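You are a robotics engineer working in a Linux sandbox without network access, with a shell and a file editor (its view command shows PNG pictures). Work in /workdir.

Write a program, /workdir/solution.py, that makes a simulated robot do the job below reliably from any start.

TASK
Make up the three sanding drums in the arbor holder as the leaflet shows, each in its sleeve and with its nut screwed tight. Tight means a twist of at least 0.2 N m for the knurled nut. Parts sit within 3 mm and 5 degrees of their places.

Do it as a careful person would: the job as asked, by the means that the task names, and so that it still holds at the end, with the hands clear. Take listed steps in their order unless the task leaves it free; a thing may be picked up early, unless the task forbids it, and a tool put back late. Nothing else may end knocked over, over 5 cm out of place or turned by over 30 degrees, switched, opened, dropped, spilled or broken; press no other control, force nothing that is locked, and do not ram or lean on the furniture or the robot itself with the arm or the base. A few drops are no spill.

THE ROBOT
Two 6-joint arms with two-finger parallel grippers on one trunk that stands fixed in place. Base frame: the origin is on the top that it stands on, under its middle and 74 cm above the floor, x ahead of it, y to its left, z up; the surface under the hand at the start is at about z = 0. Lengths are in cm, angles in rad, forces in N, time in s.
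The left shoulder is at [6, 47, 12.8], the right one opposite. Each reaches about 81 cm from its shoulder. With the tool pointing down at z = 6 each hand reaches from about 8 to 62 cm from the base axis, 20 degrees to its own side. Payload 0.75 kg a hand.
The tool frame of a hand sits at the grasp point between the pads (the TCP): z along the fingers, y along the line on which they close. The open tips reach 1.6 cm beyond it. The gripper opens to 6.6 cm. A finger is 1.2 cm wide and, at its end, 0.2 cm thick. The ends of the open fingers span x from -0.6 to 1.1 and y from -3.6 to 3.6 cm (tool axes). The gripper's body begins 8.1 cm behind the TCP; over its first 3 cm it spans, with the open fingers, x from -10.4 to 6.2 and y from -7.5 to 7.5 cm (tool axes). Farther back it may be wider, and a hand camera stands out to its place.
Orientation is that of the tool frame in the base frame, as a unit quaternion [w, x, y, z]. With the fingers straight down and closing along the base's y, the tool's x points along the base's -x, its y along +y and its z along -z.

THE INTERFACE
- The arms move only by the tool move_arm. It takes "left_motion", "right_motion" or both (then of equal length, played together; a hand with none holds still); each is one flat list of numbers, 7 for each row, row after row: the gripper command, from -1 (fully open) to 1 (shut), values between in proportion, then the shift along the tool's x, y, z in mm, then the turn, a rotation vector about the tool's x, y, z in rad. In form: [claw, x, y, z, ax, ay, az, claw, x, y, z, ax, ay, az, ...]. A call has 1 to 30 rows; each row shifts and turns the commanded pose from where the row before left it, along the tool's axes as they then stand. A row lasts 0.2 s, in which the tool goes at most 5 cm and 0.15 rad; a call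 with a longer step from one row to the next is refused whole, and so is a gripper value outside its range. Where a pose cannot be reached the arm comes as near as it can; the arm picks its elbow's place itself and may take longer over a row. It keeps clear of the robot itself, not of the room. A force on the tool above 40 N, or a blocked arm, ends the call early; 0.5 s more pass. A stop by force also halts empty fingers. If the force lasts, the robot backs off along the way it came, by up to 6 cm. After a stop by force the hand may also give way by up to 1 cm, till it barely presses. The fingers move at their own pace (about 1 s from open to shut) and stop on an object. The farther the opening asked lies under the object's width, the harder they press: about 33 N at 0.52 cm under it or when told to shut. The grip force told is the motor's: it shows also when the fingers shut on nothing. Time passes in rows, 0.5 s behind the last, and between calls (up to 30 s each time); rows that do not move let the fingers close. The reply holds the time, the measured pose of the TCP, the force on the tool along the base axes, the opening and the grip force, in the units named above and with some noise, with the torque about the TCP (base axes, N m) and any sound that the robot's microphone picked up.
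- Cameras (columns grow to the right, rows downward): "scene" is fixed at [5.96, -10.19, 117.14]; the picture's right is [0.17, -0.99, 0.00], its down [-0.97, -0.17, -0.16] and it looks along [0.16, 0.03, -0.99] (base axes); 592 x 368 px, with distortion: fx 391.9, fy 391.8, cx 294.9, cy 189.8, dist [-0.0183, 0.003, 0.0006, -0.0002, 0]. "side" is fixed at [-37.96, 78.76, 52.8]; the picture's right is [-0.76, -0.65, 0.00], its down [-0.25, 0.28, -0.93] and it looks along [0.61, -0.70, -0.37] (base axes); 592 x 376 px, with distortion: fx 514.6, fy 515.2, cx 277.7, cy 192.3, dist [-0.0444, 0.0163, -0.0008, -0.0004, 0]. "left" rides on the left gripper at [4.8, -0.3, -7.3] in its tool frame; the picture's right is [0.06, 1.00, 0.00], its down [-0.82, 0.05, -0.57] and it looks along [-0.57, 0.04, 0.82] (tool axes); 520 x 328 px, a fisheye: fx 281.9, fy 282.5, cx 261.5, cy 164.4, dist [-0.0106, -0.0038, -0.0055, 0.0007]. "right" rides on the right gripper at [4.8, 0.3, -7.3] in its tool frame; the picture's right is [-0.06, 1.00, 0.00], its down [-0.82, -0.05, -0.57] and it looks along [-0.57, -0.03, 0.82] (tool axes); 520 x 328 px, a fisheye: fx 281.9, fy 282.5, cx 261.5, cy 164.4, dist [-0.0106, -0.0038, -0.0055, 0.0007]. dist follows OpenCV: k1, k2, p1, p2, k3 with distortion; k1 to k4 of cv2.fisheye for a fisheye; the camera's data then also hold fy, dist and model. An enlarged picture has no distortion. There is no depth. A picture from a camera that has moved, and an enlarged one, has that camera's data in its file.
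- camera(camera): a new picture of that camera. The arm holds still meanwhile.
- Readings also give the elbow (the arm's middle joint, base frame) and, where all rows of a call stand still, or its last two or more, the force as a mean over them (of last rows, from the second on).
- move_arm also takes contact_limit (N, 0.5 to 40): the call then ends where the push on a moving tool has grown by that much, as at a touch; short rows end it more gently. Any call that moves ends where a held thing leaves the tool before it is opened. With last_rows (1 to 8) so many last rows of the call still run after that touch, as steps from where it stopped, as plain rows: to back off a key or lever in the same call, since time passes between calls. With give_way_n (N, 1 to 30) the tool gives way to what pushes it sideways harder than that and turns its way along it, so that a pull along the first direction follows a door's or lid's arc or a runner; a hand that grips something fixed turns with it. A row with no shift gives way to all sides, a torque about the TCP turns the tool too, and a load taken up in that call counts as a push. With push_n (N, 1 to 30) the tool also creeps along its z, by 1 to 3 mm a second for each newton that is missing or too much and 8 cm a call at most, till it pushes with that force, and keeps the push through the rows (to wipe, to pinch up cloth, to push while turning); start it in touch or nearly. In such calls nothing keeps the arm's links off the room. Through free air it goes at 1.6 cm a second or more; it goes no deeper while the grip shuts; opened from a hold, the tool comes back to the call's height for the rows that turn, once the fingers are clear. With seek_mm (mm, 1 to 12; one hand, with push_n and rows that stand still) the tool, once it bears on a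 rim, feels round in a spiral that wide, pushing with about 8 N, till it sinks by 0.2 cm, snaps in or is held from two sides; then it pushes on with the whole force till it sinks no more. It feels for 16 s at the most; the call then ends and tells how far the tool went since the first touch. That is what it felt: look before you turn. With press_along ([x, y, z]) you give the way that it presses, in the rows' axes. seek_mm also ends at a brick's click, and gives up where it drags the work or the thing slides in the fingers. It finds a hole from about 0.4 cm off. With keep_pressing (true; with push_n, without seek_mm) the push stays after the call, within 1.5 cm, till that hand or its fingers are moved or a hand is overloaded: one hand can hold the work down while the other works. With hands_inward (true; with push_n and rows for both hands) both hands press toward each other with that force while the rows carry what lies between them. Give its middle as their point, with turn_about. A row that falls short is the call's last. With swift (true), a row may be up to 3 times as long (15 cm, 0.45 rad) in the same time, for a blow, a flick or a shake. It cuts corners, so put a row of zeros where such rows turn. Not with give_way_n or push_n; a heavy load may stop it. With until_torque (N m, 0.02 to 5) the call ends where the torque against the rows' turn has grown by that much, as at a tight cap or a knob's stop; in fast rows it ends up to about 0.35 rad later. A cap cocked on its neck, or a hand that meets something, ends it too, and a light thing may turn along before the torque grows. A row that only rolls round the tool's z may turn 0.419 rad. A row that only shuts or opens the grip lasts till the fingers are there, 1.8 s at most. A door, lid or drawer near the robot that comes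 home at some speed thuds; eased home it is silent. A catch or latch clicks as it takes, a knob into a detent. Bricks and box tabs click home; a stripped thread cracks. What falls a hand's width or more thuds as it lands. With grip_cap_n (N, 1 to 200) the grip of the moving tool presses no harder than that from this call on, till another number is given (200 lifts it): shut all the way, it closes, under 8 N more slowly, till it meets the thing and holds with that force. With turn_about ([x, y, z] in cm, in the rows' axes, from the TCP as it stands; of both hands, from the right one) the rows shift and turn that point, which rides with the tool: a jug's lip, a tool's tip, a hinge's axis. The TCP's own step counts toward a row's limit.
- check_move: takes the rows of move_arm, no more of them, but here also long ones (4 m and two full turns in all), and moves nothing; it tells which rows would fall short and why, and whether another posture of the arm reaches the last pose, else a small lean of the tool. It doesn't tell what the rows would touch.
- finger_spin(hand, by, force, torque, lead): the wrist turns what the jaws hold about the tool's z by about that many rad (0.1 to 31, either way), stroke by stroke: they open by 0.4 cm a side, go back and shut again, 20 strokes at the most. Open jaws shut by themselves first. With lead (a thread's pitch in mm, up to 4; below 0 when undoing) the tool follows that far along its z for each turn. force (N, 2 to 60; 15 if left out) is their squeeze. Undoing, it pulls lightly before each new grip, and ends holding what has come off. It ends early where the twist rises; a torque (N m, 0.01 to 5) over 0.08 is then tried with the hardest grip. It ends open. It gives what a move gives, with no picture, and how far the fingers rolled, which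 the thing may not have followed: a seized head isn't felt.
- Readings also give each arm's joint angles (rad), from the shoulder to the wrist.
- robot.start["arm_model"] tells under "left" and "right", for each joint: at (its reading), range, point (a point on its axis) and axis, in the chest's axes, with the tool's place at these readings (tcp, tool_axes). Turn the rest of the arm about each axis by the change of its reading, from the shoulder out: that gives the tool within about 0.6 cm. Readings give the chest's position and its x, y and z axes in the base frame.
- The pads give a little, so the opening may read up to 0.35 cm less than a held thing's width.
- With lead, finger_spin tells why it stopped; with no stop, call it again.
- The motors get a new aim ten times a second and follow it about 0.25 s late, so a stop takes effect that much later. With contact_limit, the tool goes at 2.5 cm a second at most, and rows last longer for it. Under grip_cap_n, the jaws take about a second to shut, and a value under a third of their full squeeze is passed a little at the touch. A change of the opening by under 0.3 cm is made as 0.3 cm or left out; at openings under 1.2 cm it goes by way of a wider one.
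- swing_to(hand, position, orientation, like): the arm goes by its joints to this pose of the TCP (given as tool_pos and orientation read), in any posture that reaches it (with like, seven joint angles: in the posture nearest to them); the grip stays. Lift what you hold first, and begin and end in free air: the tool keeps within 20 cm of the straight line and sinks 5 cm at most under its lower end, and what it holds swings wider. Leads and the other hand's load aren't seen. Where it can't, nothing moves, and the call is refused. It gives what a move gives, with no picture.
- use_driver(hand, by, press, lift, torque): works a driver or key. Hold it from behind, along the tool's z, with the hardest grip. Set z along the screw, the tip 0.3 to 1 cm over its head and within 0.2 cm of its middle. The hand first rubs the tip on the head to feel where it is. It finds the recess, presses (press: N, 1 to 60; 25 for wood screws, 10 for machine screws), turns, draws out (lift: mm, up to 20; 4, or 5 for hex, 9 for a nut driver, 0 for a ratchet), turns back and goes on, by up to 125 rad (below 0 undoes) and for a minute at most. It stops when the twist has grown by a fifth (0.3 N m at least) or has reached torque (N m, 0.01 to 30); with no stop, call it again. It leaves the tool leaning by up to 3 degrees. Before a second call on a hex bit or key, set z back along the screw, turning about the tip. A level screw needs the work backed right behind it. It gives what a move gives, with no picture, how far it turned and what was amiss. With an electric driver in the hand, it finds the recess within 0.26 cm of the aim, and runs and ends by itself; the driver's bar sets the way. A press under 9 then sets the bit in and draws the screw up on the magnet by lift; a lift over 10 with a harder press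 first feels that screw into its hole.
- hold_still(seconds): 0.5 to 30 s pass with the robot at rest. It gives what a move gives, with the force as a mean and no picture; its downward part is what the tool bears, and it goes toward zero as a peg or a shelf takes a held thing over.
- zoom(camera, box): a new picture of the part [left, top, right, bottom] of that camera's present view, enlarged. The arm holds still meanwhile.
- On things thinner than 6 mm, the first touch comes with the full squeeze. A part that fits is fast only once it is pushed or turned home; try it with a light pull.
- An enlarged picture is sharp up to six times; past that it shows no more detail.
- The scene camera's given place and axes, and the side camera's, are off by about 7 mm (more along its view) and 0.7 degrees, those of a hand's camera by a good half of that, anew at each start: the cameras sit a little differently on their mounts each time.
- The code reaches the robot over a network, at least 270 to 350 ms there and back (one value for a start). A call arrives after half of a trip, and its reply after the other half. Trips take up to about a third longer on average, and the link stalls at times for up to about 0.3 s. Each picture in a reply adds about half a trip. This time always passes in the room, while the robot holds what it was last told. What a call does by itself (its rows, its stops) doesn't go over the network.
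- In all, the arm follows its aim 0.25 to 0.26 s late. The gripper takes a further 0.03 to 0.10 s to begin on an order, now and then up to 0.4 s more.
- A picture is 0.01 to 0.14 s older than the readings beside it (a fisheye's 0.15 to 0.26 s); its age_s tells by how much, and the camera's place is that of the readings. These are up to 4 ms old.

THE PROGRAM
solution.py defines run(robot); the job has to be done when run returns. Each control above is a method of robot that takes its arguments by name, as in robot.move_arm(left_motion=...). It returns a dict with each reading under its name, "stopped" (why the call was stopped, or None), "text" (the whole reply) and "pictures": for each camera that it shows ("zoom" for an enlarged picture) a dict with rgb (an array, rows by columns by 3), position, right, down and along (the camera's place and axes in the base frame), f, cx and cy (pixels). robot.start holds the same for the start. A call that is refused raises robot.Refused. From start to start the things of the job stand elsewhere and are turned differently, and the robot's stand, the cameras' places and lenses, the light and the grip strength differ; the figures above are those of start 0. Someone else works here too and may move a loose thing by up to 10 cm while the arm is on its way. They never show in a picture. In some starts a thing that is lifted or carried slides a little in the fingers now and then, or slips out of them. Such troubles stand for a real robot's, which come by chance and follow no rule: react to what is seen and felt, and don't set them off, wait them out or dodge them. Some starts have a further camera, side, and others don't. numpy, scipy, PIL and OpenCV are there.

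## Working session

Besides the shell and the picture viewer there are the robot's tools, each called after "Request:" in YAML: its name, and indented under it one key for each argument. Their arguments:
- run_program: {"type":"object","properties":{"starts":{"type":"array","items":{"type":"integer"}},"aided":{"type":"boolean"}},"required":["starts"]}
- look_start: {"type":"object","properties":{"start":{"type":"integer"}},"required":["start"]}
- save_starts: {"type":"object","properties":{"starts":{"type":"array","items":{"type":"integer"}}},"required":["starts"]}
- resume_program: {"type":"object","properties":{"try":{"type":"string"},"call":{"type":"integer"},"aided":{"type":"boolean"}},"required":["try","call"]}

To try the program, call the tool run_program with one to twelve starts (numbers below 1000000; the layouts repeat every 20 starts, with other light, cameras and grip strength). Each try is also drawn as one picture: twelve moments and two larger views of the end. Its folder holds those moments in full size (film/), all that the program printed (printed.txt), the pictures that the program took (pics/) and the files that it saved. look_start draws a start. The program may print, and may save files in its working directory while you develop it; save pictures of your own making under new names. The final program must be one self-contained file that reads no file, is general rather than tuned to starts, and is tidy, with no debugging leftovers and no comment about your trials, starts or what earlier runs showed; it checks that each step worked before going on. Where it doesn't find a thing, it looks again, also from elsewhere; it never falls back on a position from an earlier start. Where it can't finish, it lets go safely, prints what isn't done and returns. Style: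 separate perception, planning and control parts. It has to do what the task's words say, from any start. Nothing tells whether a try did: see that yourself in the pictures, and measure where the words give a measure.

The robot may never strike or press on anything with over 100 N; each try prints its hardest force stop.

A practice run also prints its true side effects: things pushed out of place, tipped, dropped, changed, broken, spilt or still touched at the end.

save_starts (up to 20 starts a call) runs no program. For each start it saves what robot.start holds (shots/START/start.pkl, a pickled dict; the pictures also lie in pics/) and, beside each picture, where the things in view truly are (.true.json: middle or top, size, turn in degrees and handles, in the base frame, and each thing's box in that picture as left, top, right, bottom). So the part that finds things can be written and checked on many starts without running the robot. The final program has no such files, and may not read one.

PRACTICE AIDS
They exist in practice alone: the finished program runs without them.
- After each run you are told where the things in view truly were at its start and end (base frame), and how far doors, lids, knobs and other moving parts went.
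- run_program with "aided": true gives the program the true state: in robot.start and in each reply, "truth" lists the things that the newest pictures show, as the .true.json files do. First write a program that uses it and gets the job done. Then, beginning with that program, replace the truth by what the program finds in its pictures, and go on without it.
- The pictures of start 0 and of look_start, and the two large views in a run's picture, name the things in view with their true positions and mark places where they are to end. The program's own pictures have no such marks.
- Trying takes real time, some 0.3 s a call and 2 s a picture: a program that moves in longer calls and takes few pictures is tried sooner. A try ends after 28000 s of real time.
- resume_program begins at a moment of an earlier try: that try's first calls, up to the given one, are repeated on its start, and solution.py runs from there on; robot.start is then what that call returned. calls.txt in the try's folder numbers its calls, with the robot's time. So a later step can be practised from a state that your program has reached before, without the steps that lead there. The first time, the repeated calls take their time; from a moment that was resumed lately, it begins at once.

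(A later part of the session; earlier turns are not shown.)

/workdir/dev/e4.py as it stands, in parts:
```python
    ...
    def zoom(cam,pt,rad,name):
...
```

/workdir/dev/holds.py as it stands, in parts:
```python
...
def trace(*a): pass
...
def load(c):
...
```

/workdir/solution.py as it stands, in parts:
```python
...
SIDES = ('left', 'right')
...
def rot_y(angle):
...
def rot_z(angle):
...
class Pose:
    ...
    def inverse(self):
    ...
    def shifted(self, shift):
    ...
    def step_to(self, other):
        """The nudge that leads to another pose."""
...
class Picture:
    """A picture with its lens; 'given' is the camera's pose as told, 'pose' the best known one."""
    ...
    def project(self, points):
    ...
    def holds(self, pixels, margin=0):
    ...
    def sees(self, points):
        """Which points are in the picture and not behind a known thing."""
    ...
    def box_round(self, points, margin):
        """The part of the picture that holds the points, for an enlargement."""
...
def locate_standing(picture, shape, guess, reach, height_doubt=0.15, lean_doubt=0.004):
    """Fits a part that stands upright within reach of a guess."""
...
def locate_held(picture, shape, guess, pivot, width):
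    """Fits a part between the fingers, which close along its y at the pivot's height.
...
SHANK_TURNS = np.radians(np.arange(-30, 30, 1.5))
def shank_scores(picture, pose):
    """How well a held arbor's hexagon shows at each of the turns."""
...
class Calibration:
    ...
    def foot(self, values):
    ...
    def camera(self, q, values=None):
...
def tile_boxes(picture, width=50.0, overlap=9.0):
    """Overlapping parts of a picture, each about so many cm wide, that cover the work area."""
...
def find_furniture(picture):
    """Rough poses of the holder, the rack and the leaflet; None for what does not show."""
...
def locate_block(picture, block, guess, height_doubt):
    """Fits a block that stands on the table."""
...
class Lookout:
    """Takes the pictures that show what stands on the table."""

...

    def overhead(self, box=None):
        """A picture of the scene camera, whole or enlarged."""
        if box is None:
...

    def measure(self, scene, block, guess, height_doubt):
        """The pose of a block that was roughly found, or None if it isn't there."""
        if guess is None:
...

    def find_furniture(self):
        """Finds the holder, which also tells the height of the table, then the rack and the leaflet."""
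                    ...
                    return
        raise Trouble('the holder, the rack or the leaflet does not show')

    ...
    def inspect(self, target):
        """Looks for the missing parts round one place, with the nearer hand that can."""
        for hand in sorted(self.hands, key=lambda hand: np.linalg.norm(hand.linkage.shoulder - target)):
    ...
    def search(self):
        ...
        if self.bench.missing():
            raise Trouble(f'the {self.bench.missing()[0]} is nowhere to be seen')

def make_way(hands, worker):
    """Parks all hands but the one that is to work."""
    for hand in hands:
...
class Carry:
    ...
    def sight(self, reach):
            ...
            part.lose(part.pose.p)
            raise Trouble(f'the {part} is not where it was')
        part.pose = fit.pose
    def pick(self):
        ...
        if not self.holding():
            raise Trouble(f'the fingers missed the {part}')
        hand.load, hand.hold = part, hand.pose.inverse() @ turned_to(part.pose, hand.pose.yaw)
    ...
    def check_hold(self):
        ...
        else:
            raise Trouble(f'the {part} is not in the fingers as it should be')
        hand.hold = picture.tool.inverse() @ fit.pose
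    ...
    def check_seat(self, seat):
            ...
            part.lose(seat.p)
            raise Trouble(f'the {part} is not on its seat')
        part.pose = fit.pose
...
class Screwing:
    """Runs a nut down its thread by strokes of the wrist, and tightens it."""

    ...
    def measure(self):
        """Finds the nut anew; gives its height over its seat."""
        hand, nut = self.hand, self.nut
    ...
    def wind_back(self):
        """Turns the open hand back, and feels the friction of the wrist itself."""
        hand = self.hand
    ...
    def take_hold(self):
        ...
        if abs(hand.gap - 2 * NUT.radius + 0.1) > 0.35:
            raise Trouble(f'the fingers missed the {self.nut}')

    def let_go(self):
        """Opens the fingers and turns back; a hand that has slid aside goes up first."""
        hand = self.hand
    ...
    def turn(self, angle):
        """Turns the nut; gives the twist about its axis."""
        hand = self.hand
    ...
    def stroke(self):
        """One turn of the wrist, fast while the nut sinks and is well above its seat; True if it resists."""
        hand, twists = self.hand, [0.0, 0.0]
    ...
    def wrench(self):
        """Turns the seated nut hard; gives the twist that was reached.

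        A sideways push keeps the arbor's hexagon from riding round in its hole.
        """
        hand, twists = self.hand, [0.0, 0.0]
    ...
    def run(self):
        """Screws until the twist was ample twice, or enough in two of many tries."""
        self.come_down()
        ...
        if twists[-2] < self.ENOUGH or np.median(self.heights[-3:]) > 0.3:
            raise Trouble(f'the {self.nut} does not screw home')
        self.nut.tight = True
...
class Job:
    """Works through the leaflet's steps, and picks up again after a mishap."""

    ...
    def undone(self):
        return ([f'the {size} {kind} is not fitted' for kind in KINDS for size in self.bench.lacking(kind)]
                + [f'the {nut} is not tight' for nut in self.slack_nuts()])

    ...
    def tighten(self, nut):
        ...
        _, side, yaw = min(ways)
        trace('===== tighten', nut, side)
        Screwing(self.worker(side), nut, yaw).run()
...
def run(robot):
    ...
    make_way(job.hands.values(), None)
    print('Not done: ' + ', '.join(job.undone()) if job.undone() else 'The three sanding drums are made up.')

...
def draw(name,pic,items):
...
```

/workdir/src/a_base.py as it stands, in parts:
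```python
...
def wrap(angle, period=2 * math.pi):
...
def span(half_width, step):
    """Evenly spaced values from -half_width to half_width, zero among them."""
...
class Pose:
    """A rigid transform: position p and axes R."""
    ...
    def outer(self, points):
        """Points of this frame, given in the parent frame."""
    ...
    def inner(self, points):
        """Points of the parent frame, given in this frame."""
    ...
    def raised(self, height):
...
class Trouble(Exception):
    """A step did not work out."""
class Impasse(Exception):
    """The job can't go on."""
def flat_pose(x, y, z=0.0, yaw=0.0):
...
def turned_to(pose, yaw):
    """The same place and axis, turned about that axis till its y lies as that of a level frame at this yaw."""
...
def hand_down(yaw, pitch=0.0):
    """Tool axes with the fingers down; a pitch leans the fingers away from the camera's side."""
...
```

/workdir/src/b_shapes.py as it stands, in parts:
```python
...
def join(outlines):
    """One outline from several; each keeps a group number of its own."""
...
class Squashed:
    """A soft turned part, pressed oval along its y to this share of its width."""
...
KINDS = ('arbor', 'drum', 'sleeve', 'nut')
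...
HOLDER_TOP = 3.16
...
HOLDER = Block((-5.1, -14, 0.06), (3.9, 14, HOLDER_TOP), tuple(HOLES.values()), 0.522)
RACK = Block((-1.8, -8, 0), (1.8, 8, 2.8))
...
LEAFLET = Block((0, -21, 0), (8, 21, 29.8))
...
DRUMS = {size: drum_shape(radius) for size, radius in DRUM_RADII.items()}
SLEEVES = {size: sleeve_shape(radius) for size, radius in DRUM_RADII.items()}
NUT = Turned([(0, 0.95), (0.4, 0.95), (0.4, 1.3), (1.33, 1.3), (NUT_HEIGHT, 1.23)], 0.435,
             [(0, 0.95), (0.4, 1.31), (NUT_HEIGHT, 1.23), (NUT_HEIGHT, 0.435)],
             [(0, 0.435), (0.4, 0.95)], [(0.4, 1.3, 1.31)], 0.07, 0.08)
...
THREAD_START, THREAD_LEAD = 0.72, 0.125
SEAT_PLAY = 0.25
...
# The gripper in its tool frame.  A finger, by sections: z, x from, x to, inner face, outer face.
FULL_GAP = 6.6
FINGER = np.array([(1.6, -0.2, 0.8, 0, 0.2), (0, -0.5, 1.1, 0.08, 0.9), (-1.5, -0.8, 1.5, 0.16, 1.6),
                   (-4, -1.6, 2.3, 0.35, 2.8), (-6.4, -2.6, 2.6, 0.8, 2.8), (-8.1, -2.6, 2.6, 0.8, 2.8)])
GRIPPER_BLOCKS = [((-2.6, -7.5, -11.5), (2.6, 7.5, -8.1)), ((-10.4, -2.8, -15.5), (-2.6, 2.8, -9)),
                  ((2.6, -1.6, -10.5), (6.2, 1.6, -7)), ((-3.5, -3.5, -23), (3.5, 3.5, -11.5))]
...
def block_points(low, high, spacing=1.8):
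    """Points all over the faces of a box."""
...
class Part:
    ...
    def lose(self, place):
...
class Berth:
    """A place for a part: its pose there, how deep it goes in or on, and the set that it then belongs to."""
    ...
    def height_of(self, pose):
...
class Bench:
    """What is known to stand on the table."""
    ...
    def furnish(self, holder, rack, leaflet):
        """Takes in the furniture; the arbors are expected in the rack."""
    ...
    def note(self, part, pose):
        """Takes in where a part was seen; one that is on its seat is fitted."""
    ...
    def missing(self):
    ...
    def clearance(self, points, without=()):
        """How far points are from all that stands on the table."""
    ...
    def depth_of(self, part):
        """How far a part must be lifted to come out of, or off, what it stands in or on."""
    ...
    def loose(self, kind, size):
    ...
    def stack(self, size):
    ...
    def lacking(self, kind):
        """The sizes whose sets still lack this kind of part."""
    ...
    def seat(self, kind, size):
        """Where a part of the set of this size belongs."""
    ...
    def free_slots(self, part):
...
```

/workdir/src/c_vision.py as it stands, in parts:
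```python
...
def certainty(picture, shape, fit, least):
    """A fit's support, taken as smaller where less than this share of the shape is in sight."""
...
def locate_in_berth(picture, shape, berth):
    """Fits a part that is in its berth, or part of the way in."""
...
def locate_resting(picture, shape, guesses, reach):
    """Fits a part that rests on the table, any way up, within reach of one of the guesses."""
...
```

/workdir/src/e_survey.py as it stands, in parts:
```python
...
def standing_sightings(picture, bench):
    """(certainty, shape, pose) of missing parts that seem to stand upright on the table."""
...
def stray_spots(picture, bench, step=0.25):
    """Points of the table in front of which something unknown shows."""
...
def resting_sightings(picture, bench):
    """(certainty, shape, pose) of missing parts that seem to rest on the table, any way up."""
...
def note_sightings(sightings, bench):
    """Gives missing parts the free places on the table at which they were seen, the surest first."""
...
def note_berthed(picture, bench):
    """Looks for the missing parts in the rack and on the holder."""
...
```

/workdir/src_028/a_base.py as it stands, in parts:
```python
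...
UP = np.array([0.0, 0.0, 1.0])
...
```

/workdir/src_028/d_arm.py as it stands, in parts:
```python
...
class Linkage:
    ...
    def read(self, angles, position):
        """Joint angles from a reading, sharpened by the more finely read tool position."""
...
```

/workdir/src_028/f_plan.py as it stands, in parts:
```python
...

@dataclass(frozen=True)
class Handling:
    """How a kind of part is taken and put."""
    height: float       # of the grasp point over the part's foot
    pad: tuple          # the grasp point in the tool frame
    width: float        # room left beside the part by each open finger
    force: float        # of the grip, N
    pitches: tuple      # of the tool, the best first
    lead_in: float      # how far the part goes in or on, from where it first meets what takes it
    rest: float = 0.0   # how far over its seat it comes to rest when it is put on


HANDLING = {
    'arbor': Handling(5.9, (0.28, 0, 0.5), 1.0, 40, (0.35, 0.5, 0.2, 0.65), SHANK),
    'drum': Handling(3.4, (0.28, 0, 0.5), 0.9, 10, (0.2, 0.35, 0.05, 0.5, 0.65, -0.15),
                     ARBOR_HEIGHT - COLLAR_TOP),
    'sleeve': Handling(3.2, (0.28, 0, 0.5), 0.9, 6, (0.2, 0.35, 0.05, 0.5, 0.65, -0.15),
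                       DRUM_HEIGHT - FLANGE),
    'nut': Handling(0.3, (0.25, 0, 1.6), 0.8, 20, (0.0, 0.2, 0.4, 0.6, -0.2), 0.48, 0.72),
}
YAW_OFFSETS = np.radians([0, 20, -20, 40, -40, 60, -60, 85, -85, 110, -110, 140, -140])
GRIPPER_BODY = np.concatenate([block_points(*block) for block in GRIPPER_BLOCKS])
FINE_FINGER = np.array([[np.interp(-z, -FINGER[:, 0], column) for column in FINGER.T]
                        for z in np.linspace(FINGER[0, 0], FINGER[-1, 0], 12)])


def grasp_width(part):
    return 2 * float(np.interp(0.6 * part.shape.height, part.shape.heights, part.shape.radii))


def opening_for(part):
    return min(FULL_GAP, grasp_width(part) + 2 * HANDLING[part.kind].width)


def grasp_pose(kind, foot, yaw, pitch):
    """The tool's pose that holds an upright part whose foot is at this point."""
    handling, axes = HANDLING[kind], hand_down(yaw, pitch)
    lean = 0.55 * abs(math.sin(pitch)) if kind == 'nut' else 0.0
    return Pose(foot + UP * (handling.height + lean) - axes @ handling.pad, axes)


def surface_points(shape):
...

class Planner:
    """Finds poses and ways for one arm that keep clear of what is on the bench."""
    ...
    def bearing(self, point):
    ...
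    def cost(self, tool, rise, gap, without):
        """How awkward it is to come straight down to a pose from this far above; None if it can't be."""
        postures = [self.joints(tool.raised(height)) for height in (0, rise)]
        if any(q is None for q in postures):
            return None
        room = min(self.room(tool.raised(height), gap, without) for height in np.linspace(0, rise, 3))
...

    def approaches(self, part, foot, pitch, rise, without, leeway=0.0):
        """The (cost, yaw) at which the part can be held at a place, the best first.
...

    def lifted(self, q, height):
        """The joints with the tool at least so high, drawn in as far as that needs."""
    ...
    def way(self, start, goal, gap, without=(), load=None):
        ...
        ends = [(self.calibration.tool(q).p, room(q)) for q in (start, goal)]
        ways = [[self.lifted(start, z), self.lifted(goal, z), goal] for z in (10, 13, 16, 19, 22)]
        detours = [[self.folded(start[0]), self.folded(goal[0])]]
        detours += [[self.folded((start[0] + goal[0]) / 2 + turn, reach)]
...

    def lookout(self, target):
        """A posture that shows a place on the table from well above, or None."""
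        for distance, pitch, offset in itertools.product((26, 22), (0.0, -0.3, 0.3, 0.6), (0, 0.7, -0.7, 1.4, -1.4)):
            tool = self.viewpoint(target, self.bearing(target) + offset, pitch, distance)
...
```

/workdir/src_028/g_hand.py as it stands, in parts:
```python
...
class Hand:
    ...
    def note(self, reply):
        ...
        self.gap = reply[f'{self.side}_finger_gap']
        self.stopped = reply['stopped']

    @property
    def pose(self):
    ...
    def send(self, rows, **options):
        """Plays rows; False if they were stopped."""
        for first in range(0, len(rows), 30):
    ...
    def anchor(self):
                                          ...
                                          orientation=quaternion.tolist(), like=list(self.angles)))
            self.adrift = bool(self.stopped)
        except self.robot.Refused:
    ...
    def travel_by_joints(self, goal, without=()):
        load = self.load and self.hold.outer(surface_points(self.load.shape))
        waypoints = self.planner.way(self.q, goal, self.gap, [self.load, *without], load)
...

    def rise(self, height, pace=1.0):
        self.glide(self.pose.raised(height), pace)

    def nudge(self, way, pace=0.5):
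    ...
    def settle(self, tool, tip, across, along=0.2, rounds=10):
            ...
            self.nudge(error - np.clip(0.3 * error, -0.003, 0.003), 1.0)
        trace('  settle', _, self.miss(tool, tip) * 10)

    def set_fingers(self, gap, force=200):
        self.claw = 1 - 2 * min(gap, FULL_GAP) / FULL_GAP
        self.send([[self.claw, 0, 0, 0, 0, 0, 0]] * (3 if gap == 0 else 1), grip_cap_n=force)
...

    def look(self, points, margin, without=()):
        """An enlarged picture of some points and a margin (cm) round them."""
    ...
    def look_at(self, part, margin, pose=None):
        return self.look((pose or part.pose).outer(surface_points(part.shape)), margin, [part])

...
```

```bash
cd /workdir && python3 - <<'E'
def edit(f,*pairs):
    t=open(f).read()
    for a,b in pairs:
        assert t.count(a)==1,(f,t.count(a),a)
        t=t.replace(a,b)
    open(f,'w').write(t)
t=open('src/f_plan.py').read()
head=t[:t.index('@dataclass(frozen=True)')]
mid=t[t.index('class Planner:'):t.index('    def approaches(')]
mid2=t[t.index('    def lifted('):t.index('@dataclass\nclass Errand')]
new=head+'''@dataclass(frozen=True)
class Grip:
    """A way to hold a part."""
    height: float       # of the grasp point over the part's foot
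    pad: tuple          # the grasp point in the tool frame
    pitch: float        # of the tool while the part is upright
    dislike: float = 0.0

    def tool(self, stance, yaw):
        """The tool's pose that holds a part which has this pose."""
        axes = hand_down(0.0, self.pitch)
        return turned_to(stance, yaw) @ Pose(UP * self.height - axes @ self.pad, axes)

    def headroom(self, shape, stance):
        """How far the part's top is over the grasp point."""
        return stance.outer(shape.surface)[:, 2].max() - stance.outer(UP * self.height)[2]


@dataclass(frozen=True)
class Handling:
    """How a kind of part is taken."""
    width: float        # room left beside the part by each open finger
    force: float        # of the grip, N
    grips: tuple        # for an upright part, the best first


def ranked_grips(height, pad, pitches, lean=0.0):
    return tuple(Grip(height + lean * abs(math.sin(pitch)), pad, pitch, 0.25 * rank)
                 for rank, pitch in enumerate(pitches))


def turning_grips(shape):
    """Grips with the fingertips, at all pitches, for a part that has to be turned over."""
    return [Grip(shape.height / 2, (0.28, 0, 1.3), float(pitch)) for pitch in span(math.pi, math.pi / 60)[1:]]


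HANDLING = {
    'arbor': Handling(1.0, 40, ranked_grips(5.9, (0.28, 0, 0.5), (0.35, 0.5, 0.2, 0.65))),
    'drum': Handling(0.9, 10, ranked_grips(3.4, (0.28, 0, 0.5), (0.2, 0.35, 0.05, 0.5, 0.65, -0.15))),
    'sleeve': Handling(0.9, 6, ranked_grips(3.2, (0.28, 0, 0.5), (0.2, 0.35, 0.05, 0.5, 0.65, -0.15))),
    'nut': Handling(0.8, 20, ranked_grips(0.3, (0.25, 0, 1.6), (0.0, 0.2, 0.4, 0.6, -0.2), 0.55)),
}
SCREWING_GRIP = HANDLING['nut'].grips[0]
YAW_OFFSETS = np.radians([0, 20, -20, 40, -40, 60, -60, 85, -85, 110, -110, 140, -140])
GRIPPER_BODY = np.concatenate([block_points(*block) for block in GRIPPER_BLOCKS])
FINE_FINGER = np.array([[np.interp(-z, -FINGER[:, 0], column) for column in FINGER.T]
                        for z in np.linspace(FINGER[0, 0], FINGER[-1, 0], 12)])


def grasp_width(part):
    return 2 * float(np.interp(0.6 * part.shape.height, part.shape.heights, part.shape.radii))


def opening_for(part):
    return min(FULL_GAP, grasp_width(part) + 2 * HANDLING[part.kind].width)


'''+mid+'''    def yaw_offsets(self, stance):
        """The turns from the arm's bearing at which a part can be held; across its axis, if it lies."""
        x, y, z = stance.R[:, 2]
        heading = math.atan2(y, x) - self.bearing(stance.p)
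        return YAW_OFFSETS if abs(z) > 0.7 else sorted((wrap(heading), wrap(heading + math.pi)), key=abs)

    def approaches(self, part, stance, grip, rise, without, leeway=0.0):
        """The (cost, yaw) at which the part can be held at a pose, the best first.

        With a leeway, the hand must be free to turn so far to either side.
        """
        found = []
        for offset in self.yaw_offsets(stance):
            if found and 0.3 * abs(offset) > min(found)[0] + 0.3:
                break
            yaw = self.bearing(stance.p) + offset
            costs = [self.cost(grip.tool(stance, yaw + turn), rise, opening_for(part), without)
                     for turn in {-leeway, 0.0, leeway}]
            if None not in costs:
                found.append((np.mean(costs) + 0.3 * abs(offset), yaw))
        return sorted(found)

    def pickups(self, part, grip, stance):
        return self.approaches(part, stance, grip, grip.headroom(part.shape, stance) + 3.0, [part])

    def placings(self, part, grip, berth):
        if not berth.size:
            return self.pickups(part, grip, berth.pose)
        if part.kind == 'nut' and grip is not SCREWING_GRIP:
            return []
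        return self.approaches(part, berth.pose, grip, berth.depth + 1.2,
                               [part, *self.bench.stack(berth.size).values()], 0.55 if part.kind == 'arbor' else 0.0)

'''+mid2+'''@dataclass
class Errand:
    """One carry of a part by one arm to a berth, where the hand will have a yaw."""
    cost: float
    side: str
    part: Part
    grip: Grip
    berth: Berth
    yaw: float


def cheapest(errands):
    return min(errands, key=lambda errand: errand.cost, default=None)


def takings(planners, part, stance, grips):
    """The (cost, side, grip) with which the part can be taken from a pose; dearer where that went wrong."""
    ways = []
    for side, grip in itertools.product(planners, grips):
        pickups = planners[side].pickups(part, grip, stance)
        if pickups:
            ways.append((pickups[0][0] + grip.dislike + 0.6 * part.mishaps.count((side, grip)), side, grip))
    return ways


def errand_to(planners, part, ways, berth):
    """The best carry to a berth that begins in one of these ways, or None."""
    errands = []
    for cost, side, grip in ways:
        placings = planners[side].placings(part, grip, berth)
        if placings:
            errands.append(Errand(cost + placings[0][0], side, part, grip, berth, placings[0][1]))
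    return cheapest(errands)


def free_spots(bench, part):
    """Places between the arms where a part can stand well apart from all else, the roomiest first."""
    spots = np.array([(x, y, 0.0) for x in range(10, 50, 3) for y in range(-30, 31, 3)])
    room = bench.clearance(spots + UP, [part])
    merit = np.minimum(room, 8) - 0.15 * np.abs(spots[:, 1]) - 0.1 * spots[:, 0]
    return [spots[k] for k in np.argsort(-merit) if room[k] > part.shape.radius + 2.5]


def relay(planners, part, ways, berths, onward):
    """A carry to one of the berths, from which onward() knows the next carry; or None."""
    errands = []
    for berth in berths if ways else ():
        errand = errand_to(planners, part, ways, berth)
        sequel = errand and onward(berth.pose)
        if sequel:
            errands.append(replace(errand, cost=errand.cost + sequel.cost + 2.5))
        if len(errands) >= 4:
            break
    return cheapest(errands)


def fitting_errand(planners, bench, part, size):
    """The next carry of an upright part towards its seat: straight there, or first to a handier spot."""
    grips, berth = HANDLING[part.kind].grips, bench.berth(part.kind, size)

    def direct(stance):
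        return errand_to(planners, part, takings(planners, part, stance, grips), berth)

    errand = direct(part.pose)
    if part.kind == 'arbor' or (errand and errand.cost < 3.0):
        return errand
    spots = [Berth(Pose(spot)) for spot in free_spots(bench, part)]
    return cheapest(filter(None, (errand, relay(planners, part, takings(planners, part, part.pose, grips),
                                                spots, direct))))


def choose_errand(planners, bench, kind):
    """The next carry of this kind of part: the easiest one for the set that is hardest to serve."""
    options = [cheapest(filter(None, (fitting_errand(planners, bench, part, size) for part in bench.loose(kind, size))))
               for size in bench.lacking(kind)]
    if not any(options):
        raise Trouble(f'no {kind} within reach')
    return max(filter(None, options), key=lambda errand: (bool(errand.berth.size), errand.cost))


def righting_errand(planners, bench, part):
    """The next carry of a fallen part: to stand it up, or first to lay it where that can be done."""
    grips, spots = turning_grips(part.shape), free_spots(bench, part)[:60:4]
    upright = bench.free_slots(part) if part.kind == 'arbor' else [Berth(Pose(spot)) for spot in spots]

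    def stand_up(stance):
        ways = takings(planners, part, stance, grips)
        return cheapest(filter(None, (errand_to(planners, part, ways, berth) for berth in upright)))

    lying = [Berth(flat_pose(*spot, yaw) @ part.shape.lying()) for spot in spots for yaw in span(math.pi, math.pi / 4)[1:]]
    errand = stand_up(part.pose) or relay(planners, part, takings(planners, part, part.pose, grips), lying, stand_up)
    if errand is None:
        raise Trouble(f'the fallen {part} is out of reach')
    return errand


def search_targets(bench, strays):
    """Places to look at: where something unknown shows or a part could sit, then all over the table."""
    lost = np.array([part.last_place for part in bench.missing()])
    berths = [berth.pose.p for part in bench.missing() for berth in bench.berths(part)]
    grid = [np.array([x, y, 0.0]) for x in range(2, 60, 11) for y in range(-48, 49, 12)]
    targets = []
    for places in ([*strays, *berths], grid):
        for place in sorted(places, key=lambda place: np.linalg.norm((lost - place)[:, :2], axis=1).min()):
            if (bench.furniture[LEAFLET].inner(place)[0] < 5
                    and all(np.linalg.norm(place - target) > 3.5 for target in targets)):
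                targets.append(place)
    return targets
'''
open('src/f_plan.py','w').write(new)
edit('src/f_plan.py',
('''        """How awkward it is to come straight down to a pose from this far above; None if it can't be."""
''','''        """How awkward it is to come straight down to a pose from this far above; None if it can't be."""
        if tool.R[2, 2] > -0.45:
            return None
'''),
('''        ways = [[self.lifted(start, z), self.lifted(goal, z), goal] for z in (10, 13, 16, 19, 22)]
''','''        levels = (16, 19, 22) if self.bench.missing() else (10, 13, 16, 19, 22)
        ways = [[self.lifted(start, z), self.lifted(goal, z), goal] for z in levels]
'''))

edit('src/g_hand.py',
("self.stopped = reply['stopped']\n","self.stopped = bool(reply['stopped']) or 'out of reach' in reply['text']\n"),
('"""Plays rows; False if they were stopped."""','"""Plays rows; False if they were stopped or fell short."""'),
("self.adrift = bool(self.stopped)","self.adrift = self.stopped"),
("self.hold.outer(surface_points(self.load.shape))","self.hold.outer(self.load.shape.surface)"),
('''    def rise(self, height, pace=1.0):
        self.glide(self.pose.raised(height), pace)
''','''    def rise(self, height):
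        """Goes straight up by this height, or as far as the arm reaches."""
        for step in np.arange(height, 0, -0.5):
            if self.calibration.joints(self.pose.raised(step + 1.0)) is not None:
                return self.glide(self.pose.raised(step))

    def withdraw(self):
        """Lets go and comes up out of the work."""
        if np.abs(self.q - self.home).max() > 0.1:
            self.relax()
            if self.claw == 1:
                self.set_fingers(self.gap + 1.8)
            self.load = self.hold = None
            self.rise(13.5 - self.pose.p[2])
            self.anchor()
'''),
('''        trace('  settle', _, self.miss(tool, tip) * 10)
''','''        trace('  settle', _, self.miss(tool, tip) * 10)
        if np.linalg.norm(self.miss(tool, tip)) > along + 0.5:
            raise Trouble(f'the {self.side} hand does not get to its place')
'''),
("(pose or part.pose).outer(surface_points(part.shape))","(pose or part.pose).outer(part.shape.surface)"),
)
E
python3 - <<'E'
import pickle
s,log=pickle.load(open('/workdir/runs/028_start43/log.pkl','rb'))
print(s.keys()); print(repr(s['text'])[:200]); print(s['stopped'])
E
```

```text
dict_keys(['stopped', 'text', 'clock', 'left_tool_pos', 'left_orientation', 'left_contact_force', 'left_wrist_torque', 'left_finger_gap', 'left_grip_force', 'left_joint angles', 'left_elbow', 'right_tool_pos', 'right_orientation', 'right_contact_force', 'right_wrist_torque', 'right_finger_gap', 'right_grip_force', 'right_joint angles', 'right_elbow', 'chest position', 'chest axes', 'truth', 'pictures', 'arm_model'])
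'clock: 0.0\nleft_tool_pos: [33.01, 25.7, 26.69]\nleft_orientation: [-0.008, 0.002, 1.0, 0.006]\nleft_contact_force: [0.8, -0.4, 0.7]\nleft_wrist_torque: [-0.05, -0.03, 0.04]\nleft_finger_gap: 6.59\nl
None
```

```bash
cd /workdir && cat > src/h_job.py <<'E'
# ======================================================================================
# Control: looking for things
# ======================================================================================

class Lookout:
    """Takes the pictures that show what stands on the table."""

    def __init__(self, robot, bench, hands):
        self.robot, self.bench, self.hands = robot, bench, hands
        self.correction = 0.0

    def overhead(self, box=None):
        """A picture of the scene camera, whole or enlarged."""
        if box is None:
            picture = Picture(self.robot.camera(camera='scene')['pictures']['scene'])
        else:
            picture = Picture(self.robot.zoom(camera='scene', box=box)['pictures']['zoom'])
        picture.pose = picture.given.raised(self.correction)
        return picture

    def tiles(self):
        return (self.overhead(box) for box in tile_boxes(self.overhead()))

    def measure(self, scene, block, guess, height_doubt):
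        """The pose of a block that was roughly found, or None if it isn't there."""
        if guess is None:
            return None
        picture = self.overhead(scene.box_round(guess.outer(block_points(block.low, block.high)), 15))
        fit = locate_block(picture, block, guess, height_doubt)
        trace('block', fit.pose, fit.found, fit.expected)
        draw('block', picture, [(block, fit.pose)])
        return fit.pose if fit.support > 0.4 else None

    def survey(self):
        """Finds the holder, which also tells the height of the table, then all else."""
        scene = self.overhead()
        holder = self.measure(scene, HOLDER, find_furniture(scene)[0], 2.0)
        if holder is None:
            raise Trouble('the holder does not show')
        self.correction -= holder.p[2]
        scene.pose = scene.given.raised(self.correction)
        _, rack, leaflet = find_furniture(scene)
        rack = self.measure(scene, RACK, rack, 0.01)
        if rack is None or leaflet is None:
            raise Trouble('the rack or the leaflet does not show')
        self.bench.furnish(holder.raised(-holder.p[2]), rack, leaflet)
        note_sightings([sighting for picture in self.tiles() for sighting in standing_sightings(picture, self.bench)],
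                       self.bench)

    def inspect(self, target, turn):
        """Looks for the missing parts round one place, with the nearer hand that can."""
        for hand in sorted(self.hands, key=lambda hand: np.linalg.norm(hand.linkage.shoulder - target)):
            posture = hand.planner.lookout(target + UP, turn)
            if posture is not None:
                make_way(self.hands, hand)
                hand.travel_by_joints(posture)
                picture = hand.look(target + block_points((-8, -8, 0), (8, 8, 6), 8), 1.0)
                note_berthed(picture, self.bench)
                note_sightings(standing_sightings(picture, self.bench) + resting_sightings(picture, self.bench),
                               self.bench)
                draw('search', picture, [(p.shape, p.pose) for p in self.bench.parts if p.pose])
                return

    def search(self):
        """Finds the missing parts with the hands' cameras; failing that, it looks again from aside."""
        for turn in (0.0, 0.9):
            make_way(self.hands, None)
            strays = [spot for picture in self.tiles() for spot in stray_spots(picture, self.bench)]
            trace('strays', np.array(strays).reshape(-1, 3)[:, :2].round().tolist())
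            for target in search_targets(self.bench, strays):
                self.inspect(target, turn)
                if not self.bench.missing():
                    return
        raise Impasse(f'the {self.bench.missing()[0]} is nowhere to be seen')


def make_way(hands, worker):
    """Parks all hands but the one that is to work."""
    for hand in hands:
        if hand is not worker:
            hand.park()


# ======================================================================================
# Control: taking and fitting a part
# ======================================================================================

WRIST_REACH = 2.6


class Carry:
    """Takes one part with one hand and puts it in a berth."""

    AIM_OFFSETS = [UP * 0] * 2 + [rot_z(0.4 * math.pi * k) @ (0.22, 0, 0) for k in range(5)]

    def __init__(self, hand, part, grip):
        self.hand, self.planner, self.bench = hand, hand.planner, hand.bench
        self.part, self.grip = part, grip
        self.origin, self.origin_yaw = None, None
        self.turn_scores = np.zeros(len(SHANK_TURNS))

    def sight(self, reach):
        """Finds the part anew with the hand's camera, if that looks its way."""
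        part = self.part
        middle = Pose(part.pose.outer(part.shape.middle))
        if not self.hand.sees(middle.p):
            return
        picture = self.hand.look_at(part, reach + 0.5)
        if part.fallen:
            guesses = [middle @ Pose(R=rot_z(turn)) @ middle.inverse() @ part.pose for turn in span(0.3, 0.1)]
            fit = locate_resting(picture, part.shape, guesses, reach)
        else:
            fit = locate_standing(picture, part.shape, part.pose, reach, 0.3)
        trace('sight', part, fit.pose, 'moved', fit.pose.p - part.pose.p, fit.found, fit.expected)
        draw('sight', picture, [(part.shape, fit.pose)])
        if fit.support < 0.5:
            part.lose(middle.p)
            raise Trouble(f'the {part} is not where it was')
        self.bench.note(part, fit.pose)
        if part.fitted:
            raise Trouble(f'the {part} has slid home by itself')

    def pick(self):
        hand, part, grip = self.hand, self.part, self.grip
        yaw = self.planner.pickups(part, grip, part.pose)[0][1]
        rise = grip.headroom(part.shape, part.pose) + 2.5

        def grasp():
            return grip.tool(part.pose, yaw)

        lookout = self.planner.lookout(part.pose.p) if part.fallen else None
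        if lookout is not None:
            hand.travel_by_joints(lookout)
            self.sight(1.5)
        hand.travel(grasp().raised(max(rise + 1, 6.5 - grip.height)))
        hand.set_fingers(opening_for(part))
        self.sight(2.0)
        hand.settle(grasp().raised(rise), grip.pad, 0.15, 0.5)
        self.sight(0.6)
        hand.glide(grasp().raised(0.3))
        hand.settle(grasp(), grip.pad, 0.1, 0.15)
        hand.set_fingers(0, HANDLING[part.kind].force)
        trace('gap', hand.gap, 'width', grasp_width(part))
        if not self.holding():
            part.lose(part.pose.p)
            raise Trouble(f'the fingers missed the {part}')
        self.origin, self.origin_yaw = Berth(part.pose, self.bench.depth_of(part)), yaw
        stance = hand.pose.inverse() @ part.pose
        hand.load, hand.hold = part, Pose(stance.p * (1, 0, 1), rot_y(math.atan2(stance.R[0, 2], stance.R[2, 2])))
        hand.rise(max(3.0, self.origin.depth + 2.0))
        self.check_hold()

    def holding(self):
        return abs(self.hand.gap - grasp_width(self.part) + 0.1) < 0.45

    def check_hold(self):
        """Measures how the part sits in the fingers, and how an arbor's hexagon is turned."""
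        hand, part, views = self.hand, self.part, []
        if not self.holding():
            raise Trouble(f'the {part} has left the fingers')
        shape = Squashed(part.shape, (hand.gap + 0.075) / grasp_width(part)) if part.kind == 'drum' else part.shape
        for width, margin in ((1.0, 1.1), (3.0, 2.8)):
            picture = hand.look_at(part, margin, hand.pose @ hand.hold)
            fit = locate_held(picture, shape, picture.tool @ hand.hold, hand.hold.inner(FINGERTIPS)[2], width)
            views.append((certainty(picture, shape, fit, 0.4), picture, fit.pose))
            trace('hold', part, (picture.tool @ hand.hold).step_to(fit.pose) * [10, 10, 10, 57, 57, 57], fit.found, fit.expected, views[-1][0], 'gap', hand.gap)
            draw('hold', picture, [(shape, fit.pose)])
            if views[-1][0] > (0.78 if part.kind == 'arbor' else 0.66):
                break
        sureness, picture, pose = max(views, key=lambda view: view[0])
        if sureness < 0.45:
            raise Trouble(f'the {part} is not in the fingers as it should be')
        hand.hold = picture.tool.inverse() @ pose
        if part.kind == 'arbor' and pose.p[2] > HOLDER_TOP:
            self.turn_scores = 0.5 * self.turn_scores + shank_scores(picture, pose)
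            trace('   turn', math.degrees(SHANK_TURNS[self.turn_scores.argmax()]), self.turn_scores.max(), np.median(self.turn_scores))

    def tool_for(self, berth, yaw):
        """The tool's pose that puts the part in a berth, at a yaw or, for a hexagonal hole, near it."""
        if self.part.kind == 'arbor' and berth.size:
            yaw += wrap(berth.pose.yaw - yaw - SHANK_TURNS[self.turn_scores.argmax()], math.pi / 3)
        return turned_to(berth.pose, yaw) @ self.hand.hold.inverse()

    def lower(self, goal, depth, unloaded):
        """Lowers the part until it is seated, bears on something or has gone far against a drag.

        Until it has entered its berth it is steered; from then on, the berth guides it.
        """
        hand, tip = self.hand, self.hand.hold.p
        heights, dragged = [], 0.0
        for _ in range(60):
            miss = hand.miss(goal, tip)
            height, push = miss[2], hand.force[2] - unloaded
            trace('   lower', miss * 10 - (0, 0, depth * 10), 'F', hand.force)
            dragged += heights[-1] - height if heights and push > 4 else 0.0
            heights.append(height)
            stuck = len(heights) > 3 and heights[-4] - height < 0.08
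            astray = np.linalg.norm(miss[:2]) > 0.45
            if push > (3.2 if stuck or astray else 8.0) or dragged > 0.8 or height < -0.25:
                return
            here = goal.raised(height)
            guided = height < depth - 0.4
            step = 0.8 if guided and height > 1.0 and push < 4 else 0.25
            way = hand.joints(here.raised(-step)) - hand.joints(here)
            if not guided and push < 4:
                way += 0.6 * (hand.joints(here) - hand.q)
            hand.nudge(way)

    def line_up(self, berth, yaw):
        """Brings the part to just over its berth."""
        hand = self.hand
        hand.travel(self.tool_for(berth, yaw).raised(berth.depth + 2.0))
        self.check_hold()
        if berth.size:
            hand.sight_holder()
        goal = self.tool_for(berth, yaw)
        hand.settle(goal.raised(berth.depth + 1.6), hand.hold.p, 0.15, 0.4)
        hand.glide(goal.raised(berth.depth + 0.7))

    def push_home(self, berth, yaw):
        """Lowers the part into its berth, also if it slides in the fingers; gives the height that is left."""
        hand = self.hand
        unloaded = hand.force[2]
        for _ in range(4):
            self.lower(self.tool_for(berth, yaw), berth.depth, unloaded)
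            self.check_hold()
            left = berth.height_of(hand.pose @ hand.hold)
            trace('left', left)
            if not SEAT_PLAY < left < berth.depth - 0.3:
                break
        return left

    def put(self, berth, yaw):
        """Gets the part into its berth; a sleeve, at least so far that it slides on by its weight."""
        enough = berth.depth - 1.6 if self.part.kind == 'sleeve' and berth.size else SEAT_PLAY
        for offset in self.AIM_OFFSETS:
            aim = replace(berth, pose=berth.pose.shifted(offset))
            self.line_up(aim, yaw)
            left = self.push_home(aim, yaw)
            if left < enough:
                return
            trace('MISSED', left)
            draw('missed', self.hand.look_at(self.part, 2.5, self.hand.pose @ self.hand.hold), [])
            self.hand.rise(berth.depth + 2.5 - left)
        raise Trouble(f'the {self.part} does not go in')

    def release(self):
        hand, part = self.hand, self.part
        hand.relax()
        self.bench.note(part, hand.pose @ hand.hold)
        hand.load = hand.hold = None
        hand.set_fingers(opening_for(part))
        hand.rise(self.grip.headroom(part.shape, part.pose) + 3.5)

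    def check_seat(self, berth):
        part = self.part
        picture = self.hand.look(np.r_[berth.pose.outer(part.shape.surface), part.pose.outer(part.shape.surface)],
                                 1.0, [part])
        fit = locate_in_berth(picture, part.shape, berth)
        trace('seated', part, berth.pose.step_to(fit.pose) * [10, 10, 10, 57, 57, 57], fit.found, fit.expected)
        draw('seated', picture, [(part.shape, fit.pose)])
        part.lose(berth.pose.p)
        if certainty(picture, part.shape, fit, 0.4) > 0.45:
            self.bench.note(part, fit.pose)
        if not part.fitted:
            raise Trouble(f'the {part} is not on its seat')

    def deliver(self, berth, yaw):
        hand, part = self.hand, self.part
        turning = part.fallen
        self.put(berth, yaw)
        if part.kind == 'nut' and berth.size:
            hand.set_fingers(0)
            hand.roll(WRIST_REACH - hand.aim[5])
        self.release()
        if berth.size:
            self.check_seat(berth)
        elif turning:
            part.lose(berth.pose.p)
        else:
            part.pose = berth.pose
            self.sight(0.8)

    def give_back(self):
        """Takes the part back to where it stood, however it now sits in the fingers."""
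        hand, origin = self.hand, self.origin
        self.part.pose = hand.pose @ hand.hold
        hand.relax()
        hand.rise(self.bench.depth_of(self.part) + 2.0)
        goal = self.tool_for(origin, self.origin_yaw)
        hand.travel(goal.raised(origin.depth + 3.0))
        hand.glide(goal.raised(origin.depth + 2.0))
        self.lower(goal, origin.depth, hand.force[2])

    def abandon(self):
        """After a mishap, sets down a part that is still held: where it stood, or else on the spot."""
        hand, part = self.hand, self.part
        part.mishaps.append((hand.side, self.grip))
        if hand.load is None:
            return
        draw('trouble', hand.glance(), [])
        if self.holding():
            try:
                self.give_back()
            except Trouble:
                with suppress(Trouble):
                    self.lower(hand.pose.raised(-(hand.pose @ hand.hold).p[2]), 0.0, hand.force[2])
        part.lose((hand.pose @ hand.hold).p)


class Screwing:
    """Runs a nut down its thread by strokes of the wrist, and tightens it."""

    OPENING = 4.4
    SNUG, SEATED, ENOUGH, AMPLE = 0.11, 0.14, 0.21, 0.28    # twists, N m
    WRENCHINGS = ((0.6, 0.0, 0.2), (1.0, 0.15, 0.12))       # sideways push (cm), its bearing, step of the turn

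    def __init__(self, hand, nut, yaw):
        self.hand, self.nut, self.yaw = hand, nut, yaw
        self.seat, self.pad = hand.bench.seat('nut', nut.size), SCREWING_GRIP.pad
        self.idle_twists, self.heights, self.resisted = [], [], False

    def grasp(self, yaw):
        return SCREWING_GRIP.tool(Pose(self.nut.pose.p + UP * 0.08), yaw)

    def measure(self):
        """Finds the nut anew; gives its height over its seat."""
        hand, nut = self.hand, self.nut
        picture = hand.look_at(nut, 1.0)
        fit = locate_standing(picture, NUT, turned_to(nut.pose, 0), 0.25, 0.3, 0.02)
        trace('   nut', self.seat.inner(fit.pose.p) * 10, fit.pose.tilt, fit.support, 'tool', self.seat.inner(hand.pose.p) * 10, 'idle', hand.twist)
        draw('spun', picture, [(NUT, fit.pose)])
        if fit.support < 0.4:
            nut.lose(nut.pose.p)
            raise Trouble('a nut does not show on its arbor')
        nut.pose = fit.pose
        return self.seat.inner(nut.pose.p)[2]

    def wind_back(self):
        """Turns the open hand back, and feels the friction of the wrist itself."""
        hand = self.hand
        hand.roll(-WRIST_REACH - 0.15 - hand.aim[5])
        hand.roll(0.15)
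        self.idle_twists.append(hand.twist)

    def come_down(self):
        hand = self.hand
        hand.travel(self.grasp(self.yaw).raised(3.5))
        hand.set_fingers(self.OPENING)
        self.wind_back()
        self.measure()
        hand.settle(self.grasp(hand.pose.yaw).raised(2.0), self.pad, 0.17, 0.4)

    def take_hold(self):
        hand = self.hand
        hand.settle(self.grasp(hand.pose.yaw), self.pad, 0.17, 0.17)
        self.heights.append(self.measure())
        hand.set_fingers(0)
        if abs(hand.gap - 2 * NUT.radius + 0.1) > 0.35:
            raise Trouble(f'the fingers missed the {self.nut}')

    def let_go(self):
        """Opens the fingers and turns back; a hand that has slid aside goes up first."""
        hand = self.hand
        slid = self.sliding()
        hand.set_fingers(self.OPENING)
        hand.relax()
        if slid or self.sliding():
            hand.rise(3.5)
            self.come_down()
        else:
            self.wind_back()

    def sliding(self):
        return self.hand.adrift or abs(self.hand.pose.inner(self.nut.pose.p)[0] - self.pad[0]) > 0.55

    def turn(self, angle):
        """Turns the nut; gives the twist about its axis."""
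        hand = self.hand
        hand.roll(angle)
        lever = (hand.pose.p - self.nut.pose.p) / 100
        twist = hand.twist - np.median(self.idle_twists) + np.cross(lever, hand.force)[2]
        trace('   roll', hand.q[5], 'twist', twist, 'F', hand.force, 'gap', hand.gap, hand.pose.inner(self.nut.pose.p))
        return 0.0 if hand.stopped else twist

    def stroke(self):
        """One turn of the wrist, fast while the nut sinks and is well above its seat; True if it resists."""
        hand, twists = self.hand, [0.0, 0.0]
        hand.lean(-0.15 * UP)
        sinking = not self.resisted and (len(self.heights) < 3 or self.heights[-1] < self.heights[-2] - 0.04)
        free_end = hand.aim[5] + sinking * (self.heights[-1] - 0.22) / THREAD_LEAD * 2 * math.pi
        while hand.aim[5] < WRIST_REACH - 0.1 and not self.sliding():
            step = 0.15 if twists[-1] > self.SNUG else np.clip(free_end - hand.aim[5], 0.3, 1.9)
            twists.append(self.turn(min(step, WRIST_REACH - hand.aim[5])))
            if min(twists[-2:]) > self.SNUG:
                self.resisted = True
                return True
        return False

    def wrench(self, push, bearing, step):
        """Turns the seated nut hard; gives the twist that was reached.

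        A sideways push keeps the arbor's hexagon from riding round in its hole.
        """
        hand, twists = self.hand, [0.0, 0.0]
        hand.lean(hand.pose.R @ rot_z(bearing) @ (0, push, 0) - 0.15 * UP)
        for _ in range(round(1.2 / step)):
            if min(twists[-2:]) < 0.33 and not self.sliding():
                twists.append(self.turn(step))
        return max(twists)

    def run(self):
        """Screws until the twist was ample twice, or enough in two of many tries."""
        self.come_down()
        seated, twists = False, []
        for count in range(26):
            self.take_hold()
            if seated:
                twist = self.wrench(*self.WRENCHINGS[count % 2])
                seated = max([twist, *twists]) > self.ENOUGH or twist > self.SEATED
                twists = sorted([*twists, twist]) if seated else twists
            else:
                seated = self.stroke()
            if len(twists) >= 8 or (len(twists) >= 3 and twists[-2] > self.AMPLE):
                break
            self.let_go()
        self.hand.set_fingers(self.OPENING)
        self.hand.relax()
        self.hand.rise(4.5)
        trace('SCREWED', np.array(twists), np.array(self.heights[-3:]))
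        if len(twists) < 2 or twists[-2] < self.ENOUGH or np.median(self.heights[-3:]) > 0.3:
            raise Trouble(f'the {self.nut} does not screw home')
        self.nut.tight = True


# ======================================================================================
# Control: the job
# ======================================================================================

class Job:
    """Works through the leaflet's steps, and picks up again after a mishap."""

    PATIENCE = 14

    def __init__(self, robot):
        self.bench = Bench()
        self.hands = {side: Hand(robot, side, self.bench) for side in SIDES}
        self.planners = {side: hand.planner for side, hand in self.hands.items()}
        self.lookout = Lookout(robot, self.bench, list(self.hands.values()))
        self.ready = False

    def prepare(self):
        if not self.bench.furniture:
            for hand in self.hands.values():
                hand.fold()
            self.lookout.survey()
        for side in SIDES:
            self.worker(side).calibrate()
        feet = [hand.calibration.foot(hand.calibration.values).p for hand in self.hands.values()]
        self.bench.mast, self.ready = Pose(np.mean(feet, axis=0) * (1, 1, 0)), True

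    def slack_nuts(self):
        """The fitted nuts that are not yet tight, those that gave the least trouble first."""
        return sorted((part for part in self.bench.parts if part.kind == 'nut' and part.fitted and not part.tight),
                      key=lambda nut: len(nut.mishaps))

    def undone(self):
        return ([f'the {size} {kind} is not fitted' for kind in KINDS for size in self.bench.lacking(kind)]
                + [f'the {nut} is not tight' for nut in self.slack_nuts()])

    def worker(self, side):
        make_way(self.hands.values(), self.hands[side])
        return self.hands[side]

    def carry_out(self, errand):
        trace('=====', errand.part, errand.berth.size or errand.berth.pose, errand.side, errand.grip.pitch, errand.cost)
        carry = Carry(self.worker(errand.side), errand.part, errand.grip)
        try:
            carry.pick()
            carry.deliver(errand.berth, errand.yaw)
        except Trouble:
            carry.abandon()
            raise

    def tighten(self, nut):
        ways = [(cost + 0.6 * nut.mishaps.count(side), side, yaw) for side, planner in self.planners.items()
                for cost, yaw in planner.placings(nut, SCREWING_GRIP, self.bench.berth('nut', nut.size))]
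        if not ways:
            raise Impasse(f'the {nut} is out of reach')
        _, side, yaw = min(ways)
        trace('===== tighten', nut, side)
        nut.mishaps.append(side)
        Screwing(self.worker(side), nut, yaw).run()

    def step(self):
        """Does what is due next."""
        bench, slack = self.bench, self.slack_nuts()
        fallen = [part for part in bench.parts if part.fallen]
        lacking = [kind for kind in KINDS if bench.lacking(kind)]
        if not self.ready:
            self.prepare()
        elif bench.missing():
            self.lookout.search()
        elif fallen:
            self.carry_out(righting_errand(self.planners, bench, fallen[0]))
        elif slack and not (lacking and slack[0].mishaps):
            self.tighten(slack[0])
        else:
            self.carry_out(choose_errand(self.planners, bench, lacking[0]))

    def withdraw(self):
        for hand in self.hands.values():
            with suppress(Trouble):
                hand.withdraw()

    def work(self):
        troubles = 0
        while self.undone():
            try:
                self.step()
            except Trouble as trouble:
                trace('TROUBLE', trouble)
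                troubles += 1
                self.withdraw()
                if troubles > self.PATIENCE:
                    raise Impasse(trouble) from trouble

    def finish(self):
        """Takes both hands clear of the work."""
        for hand in self.hands.values():
            with suppress(Trouble):
                hand.park()


def run(robot):
    job = Job(robot)
    try:
        job.work()
    except Impasse as impasse:
        print(f'Stopped: {impasse}.')
    job.finish()
    print('Not done: ' + ', '.join(job.undone()) if job.undone() else 'The three sanding drums are made up.')
E
python3 - <<'E'
def edit(f,*pairs):
    t=open(f).read()
    for a,b in pairs:
        assert t.count(a)==1,(f,t.count(a),a)
        t=t.replace(a,b)
    open(f,'w').write(t)
edit('/workdir/src/f_plan.py',
('''    def lookout(self, target):
        """A posture that shows a place on the table from well above, or None."""''','''    def lookout(self, target, turn=0.0):
        """A posture that shows a place on the table from well above, turned aside if it can be; or None."""'''),
("for distance, pitch, offset in itertools.product((26, 22), (0.0, -0.3, 0.3, 0.6), (0, 0.7, -0.7, 1.4, -1.4)):",
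 "offsets = sorted(span(1.4, 0.7), key=lambda offset: abs(abs(offset) - turn))\n        for distance, pitch, offset in itertools.product((26, 22), (0.0, -0.3, 0.3, 0.6), offsets):"))
edit('/workdir/src/g_hand.py',
('''    def look(self, points''','''    def sees(self, point):
        """Whether a point lies in the camera's field of view."""
        self.lens.pose = self.calibration.camera(self.q)
        return self.lens.holds(self.lens.project(point))

    def look(self, points'''))
edit('/workdir/src/b_shapes.py',
("FULL_GAP = 6.6\n","FULL_GAP, FINGERTIPS = 6.6, (0.28, 0, 1.2)\n"))
E
python3 build.py dev && python3 -m pyflakes solution.py 2>/dev/null | head; python3 -c "
import solution as s
for sh in (s.ARBOR,s.DRUMS['small'],s.SLEEVES['large'],s.NUT): p=sh.lying(); print(p.p,p.tilt*57.3,p.outer(sh.middle))"
```

```text
2309 lines
[-4.57  0.    1.39] 96.30962952534757 [0.   0.   0.88]
[-2.65  0.    1.5 ] 92.87162952534757 [0.   0.   1.37]
[-2.5   0.    2.75] 90.00662952534756 [0.   0.   2.75]
[-0.7  0.   1.3] 90.00662952534756 [0.  0.  1.3]
```

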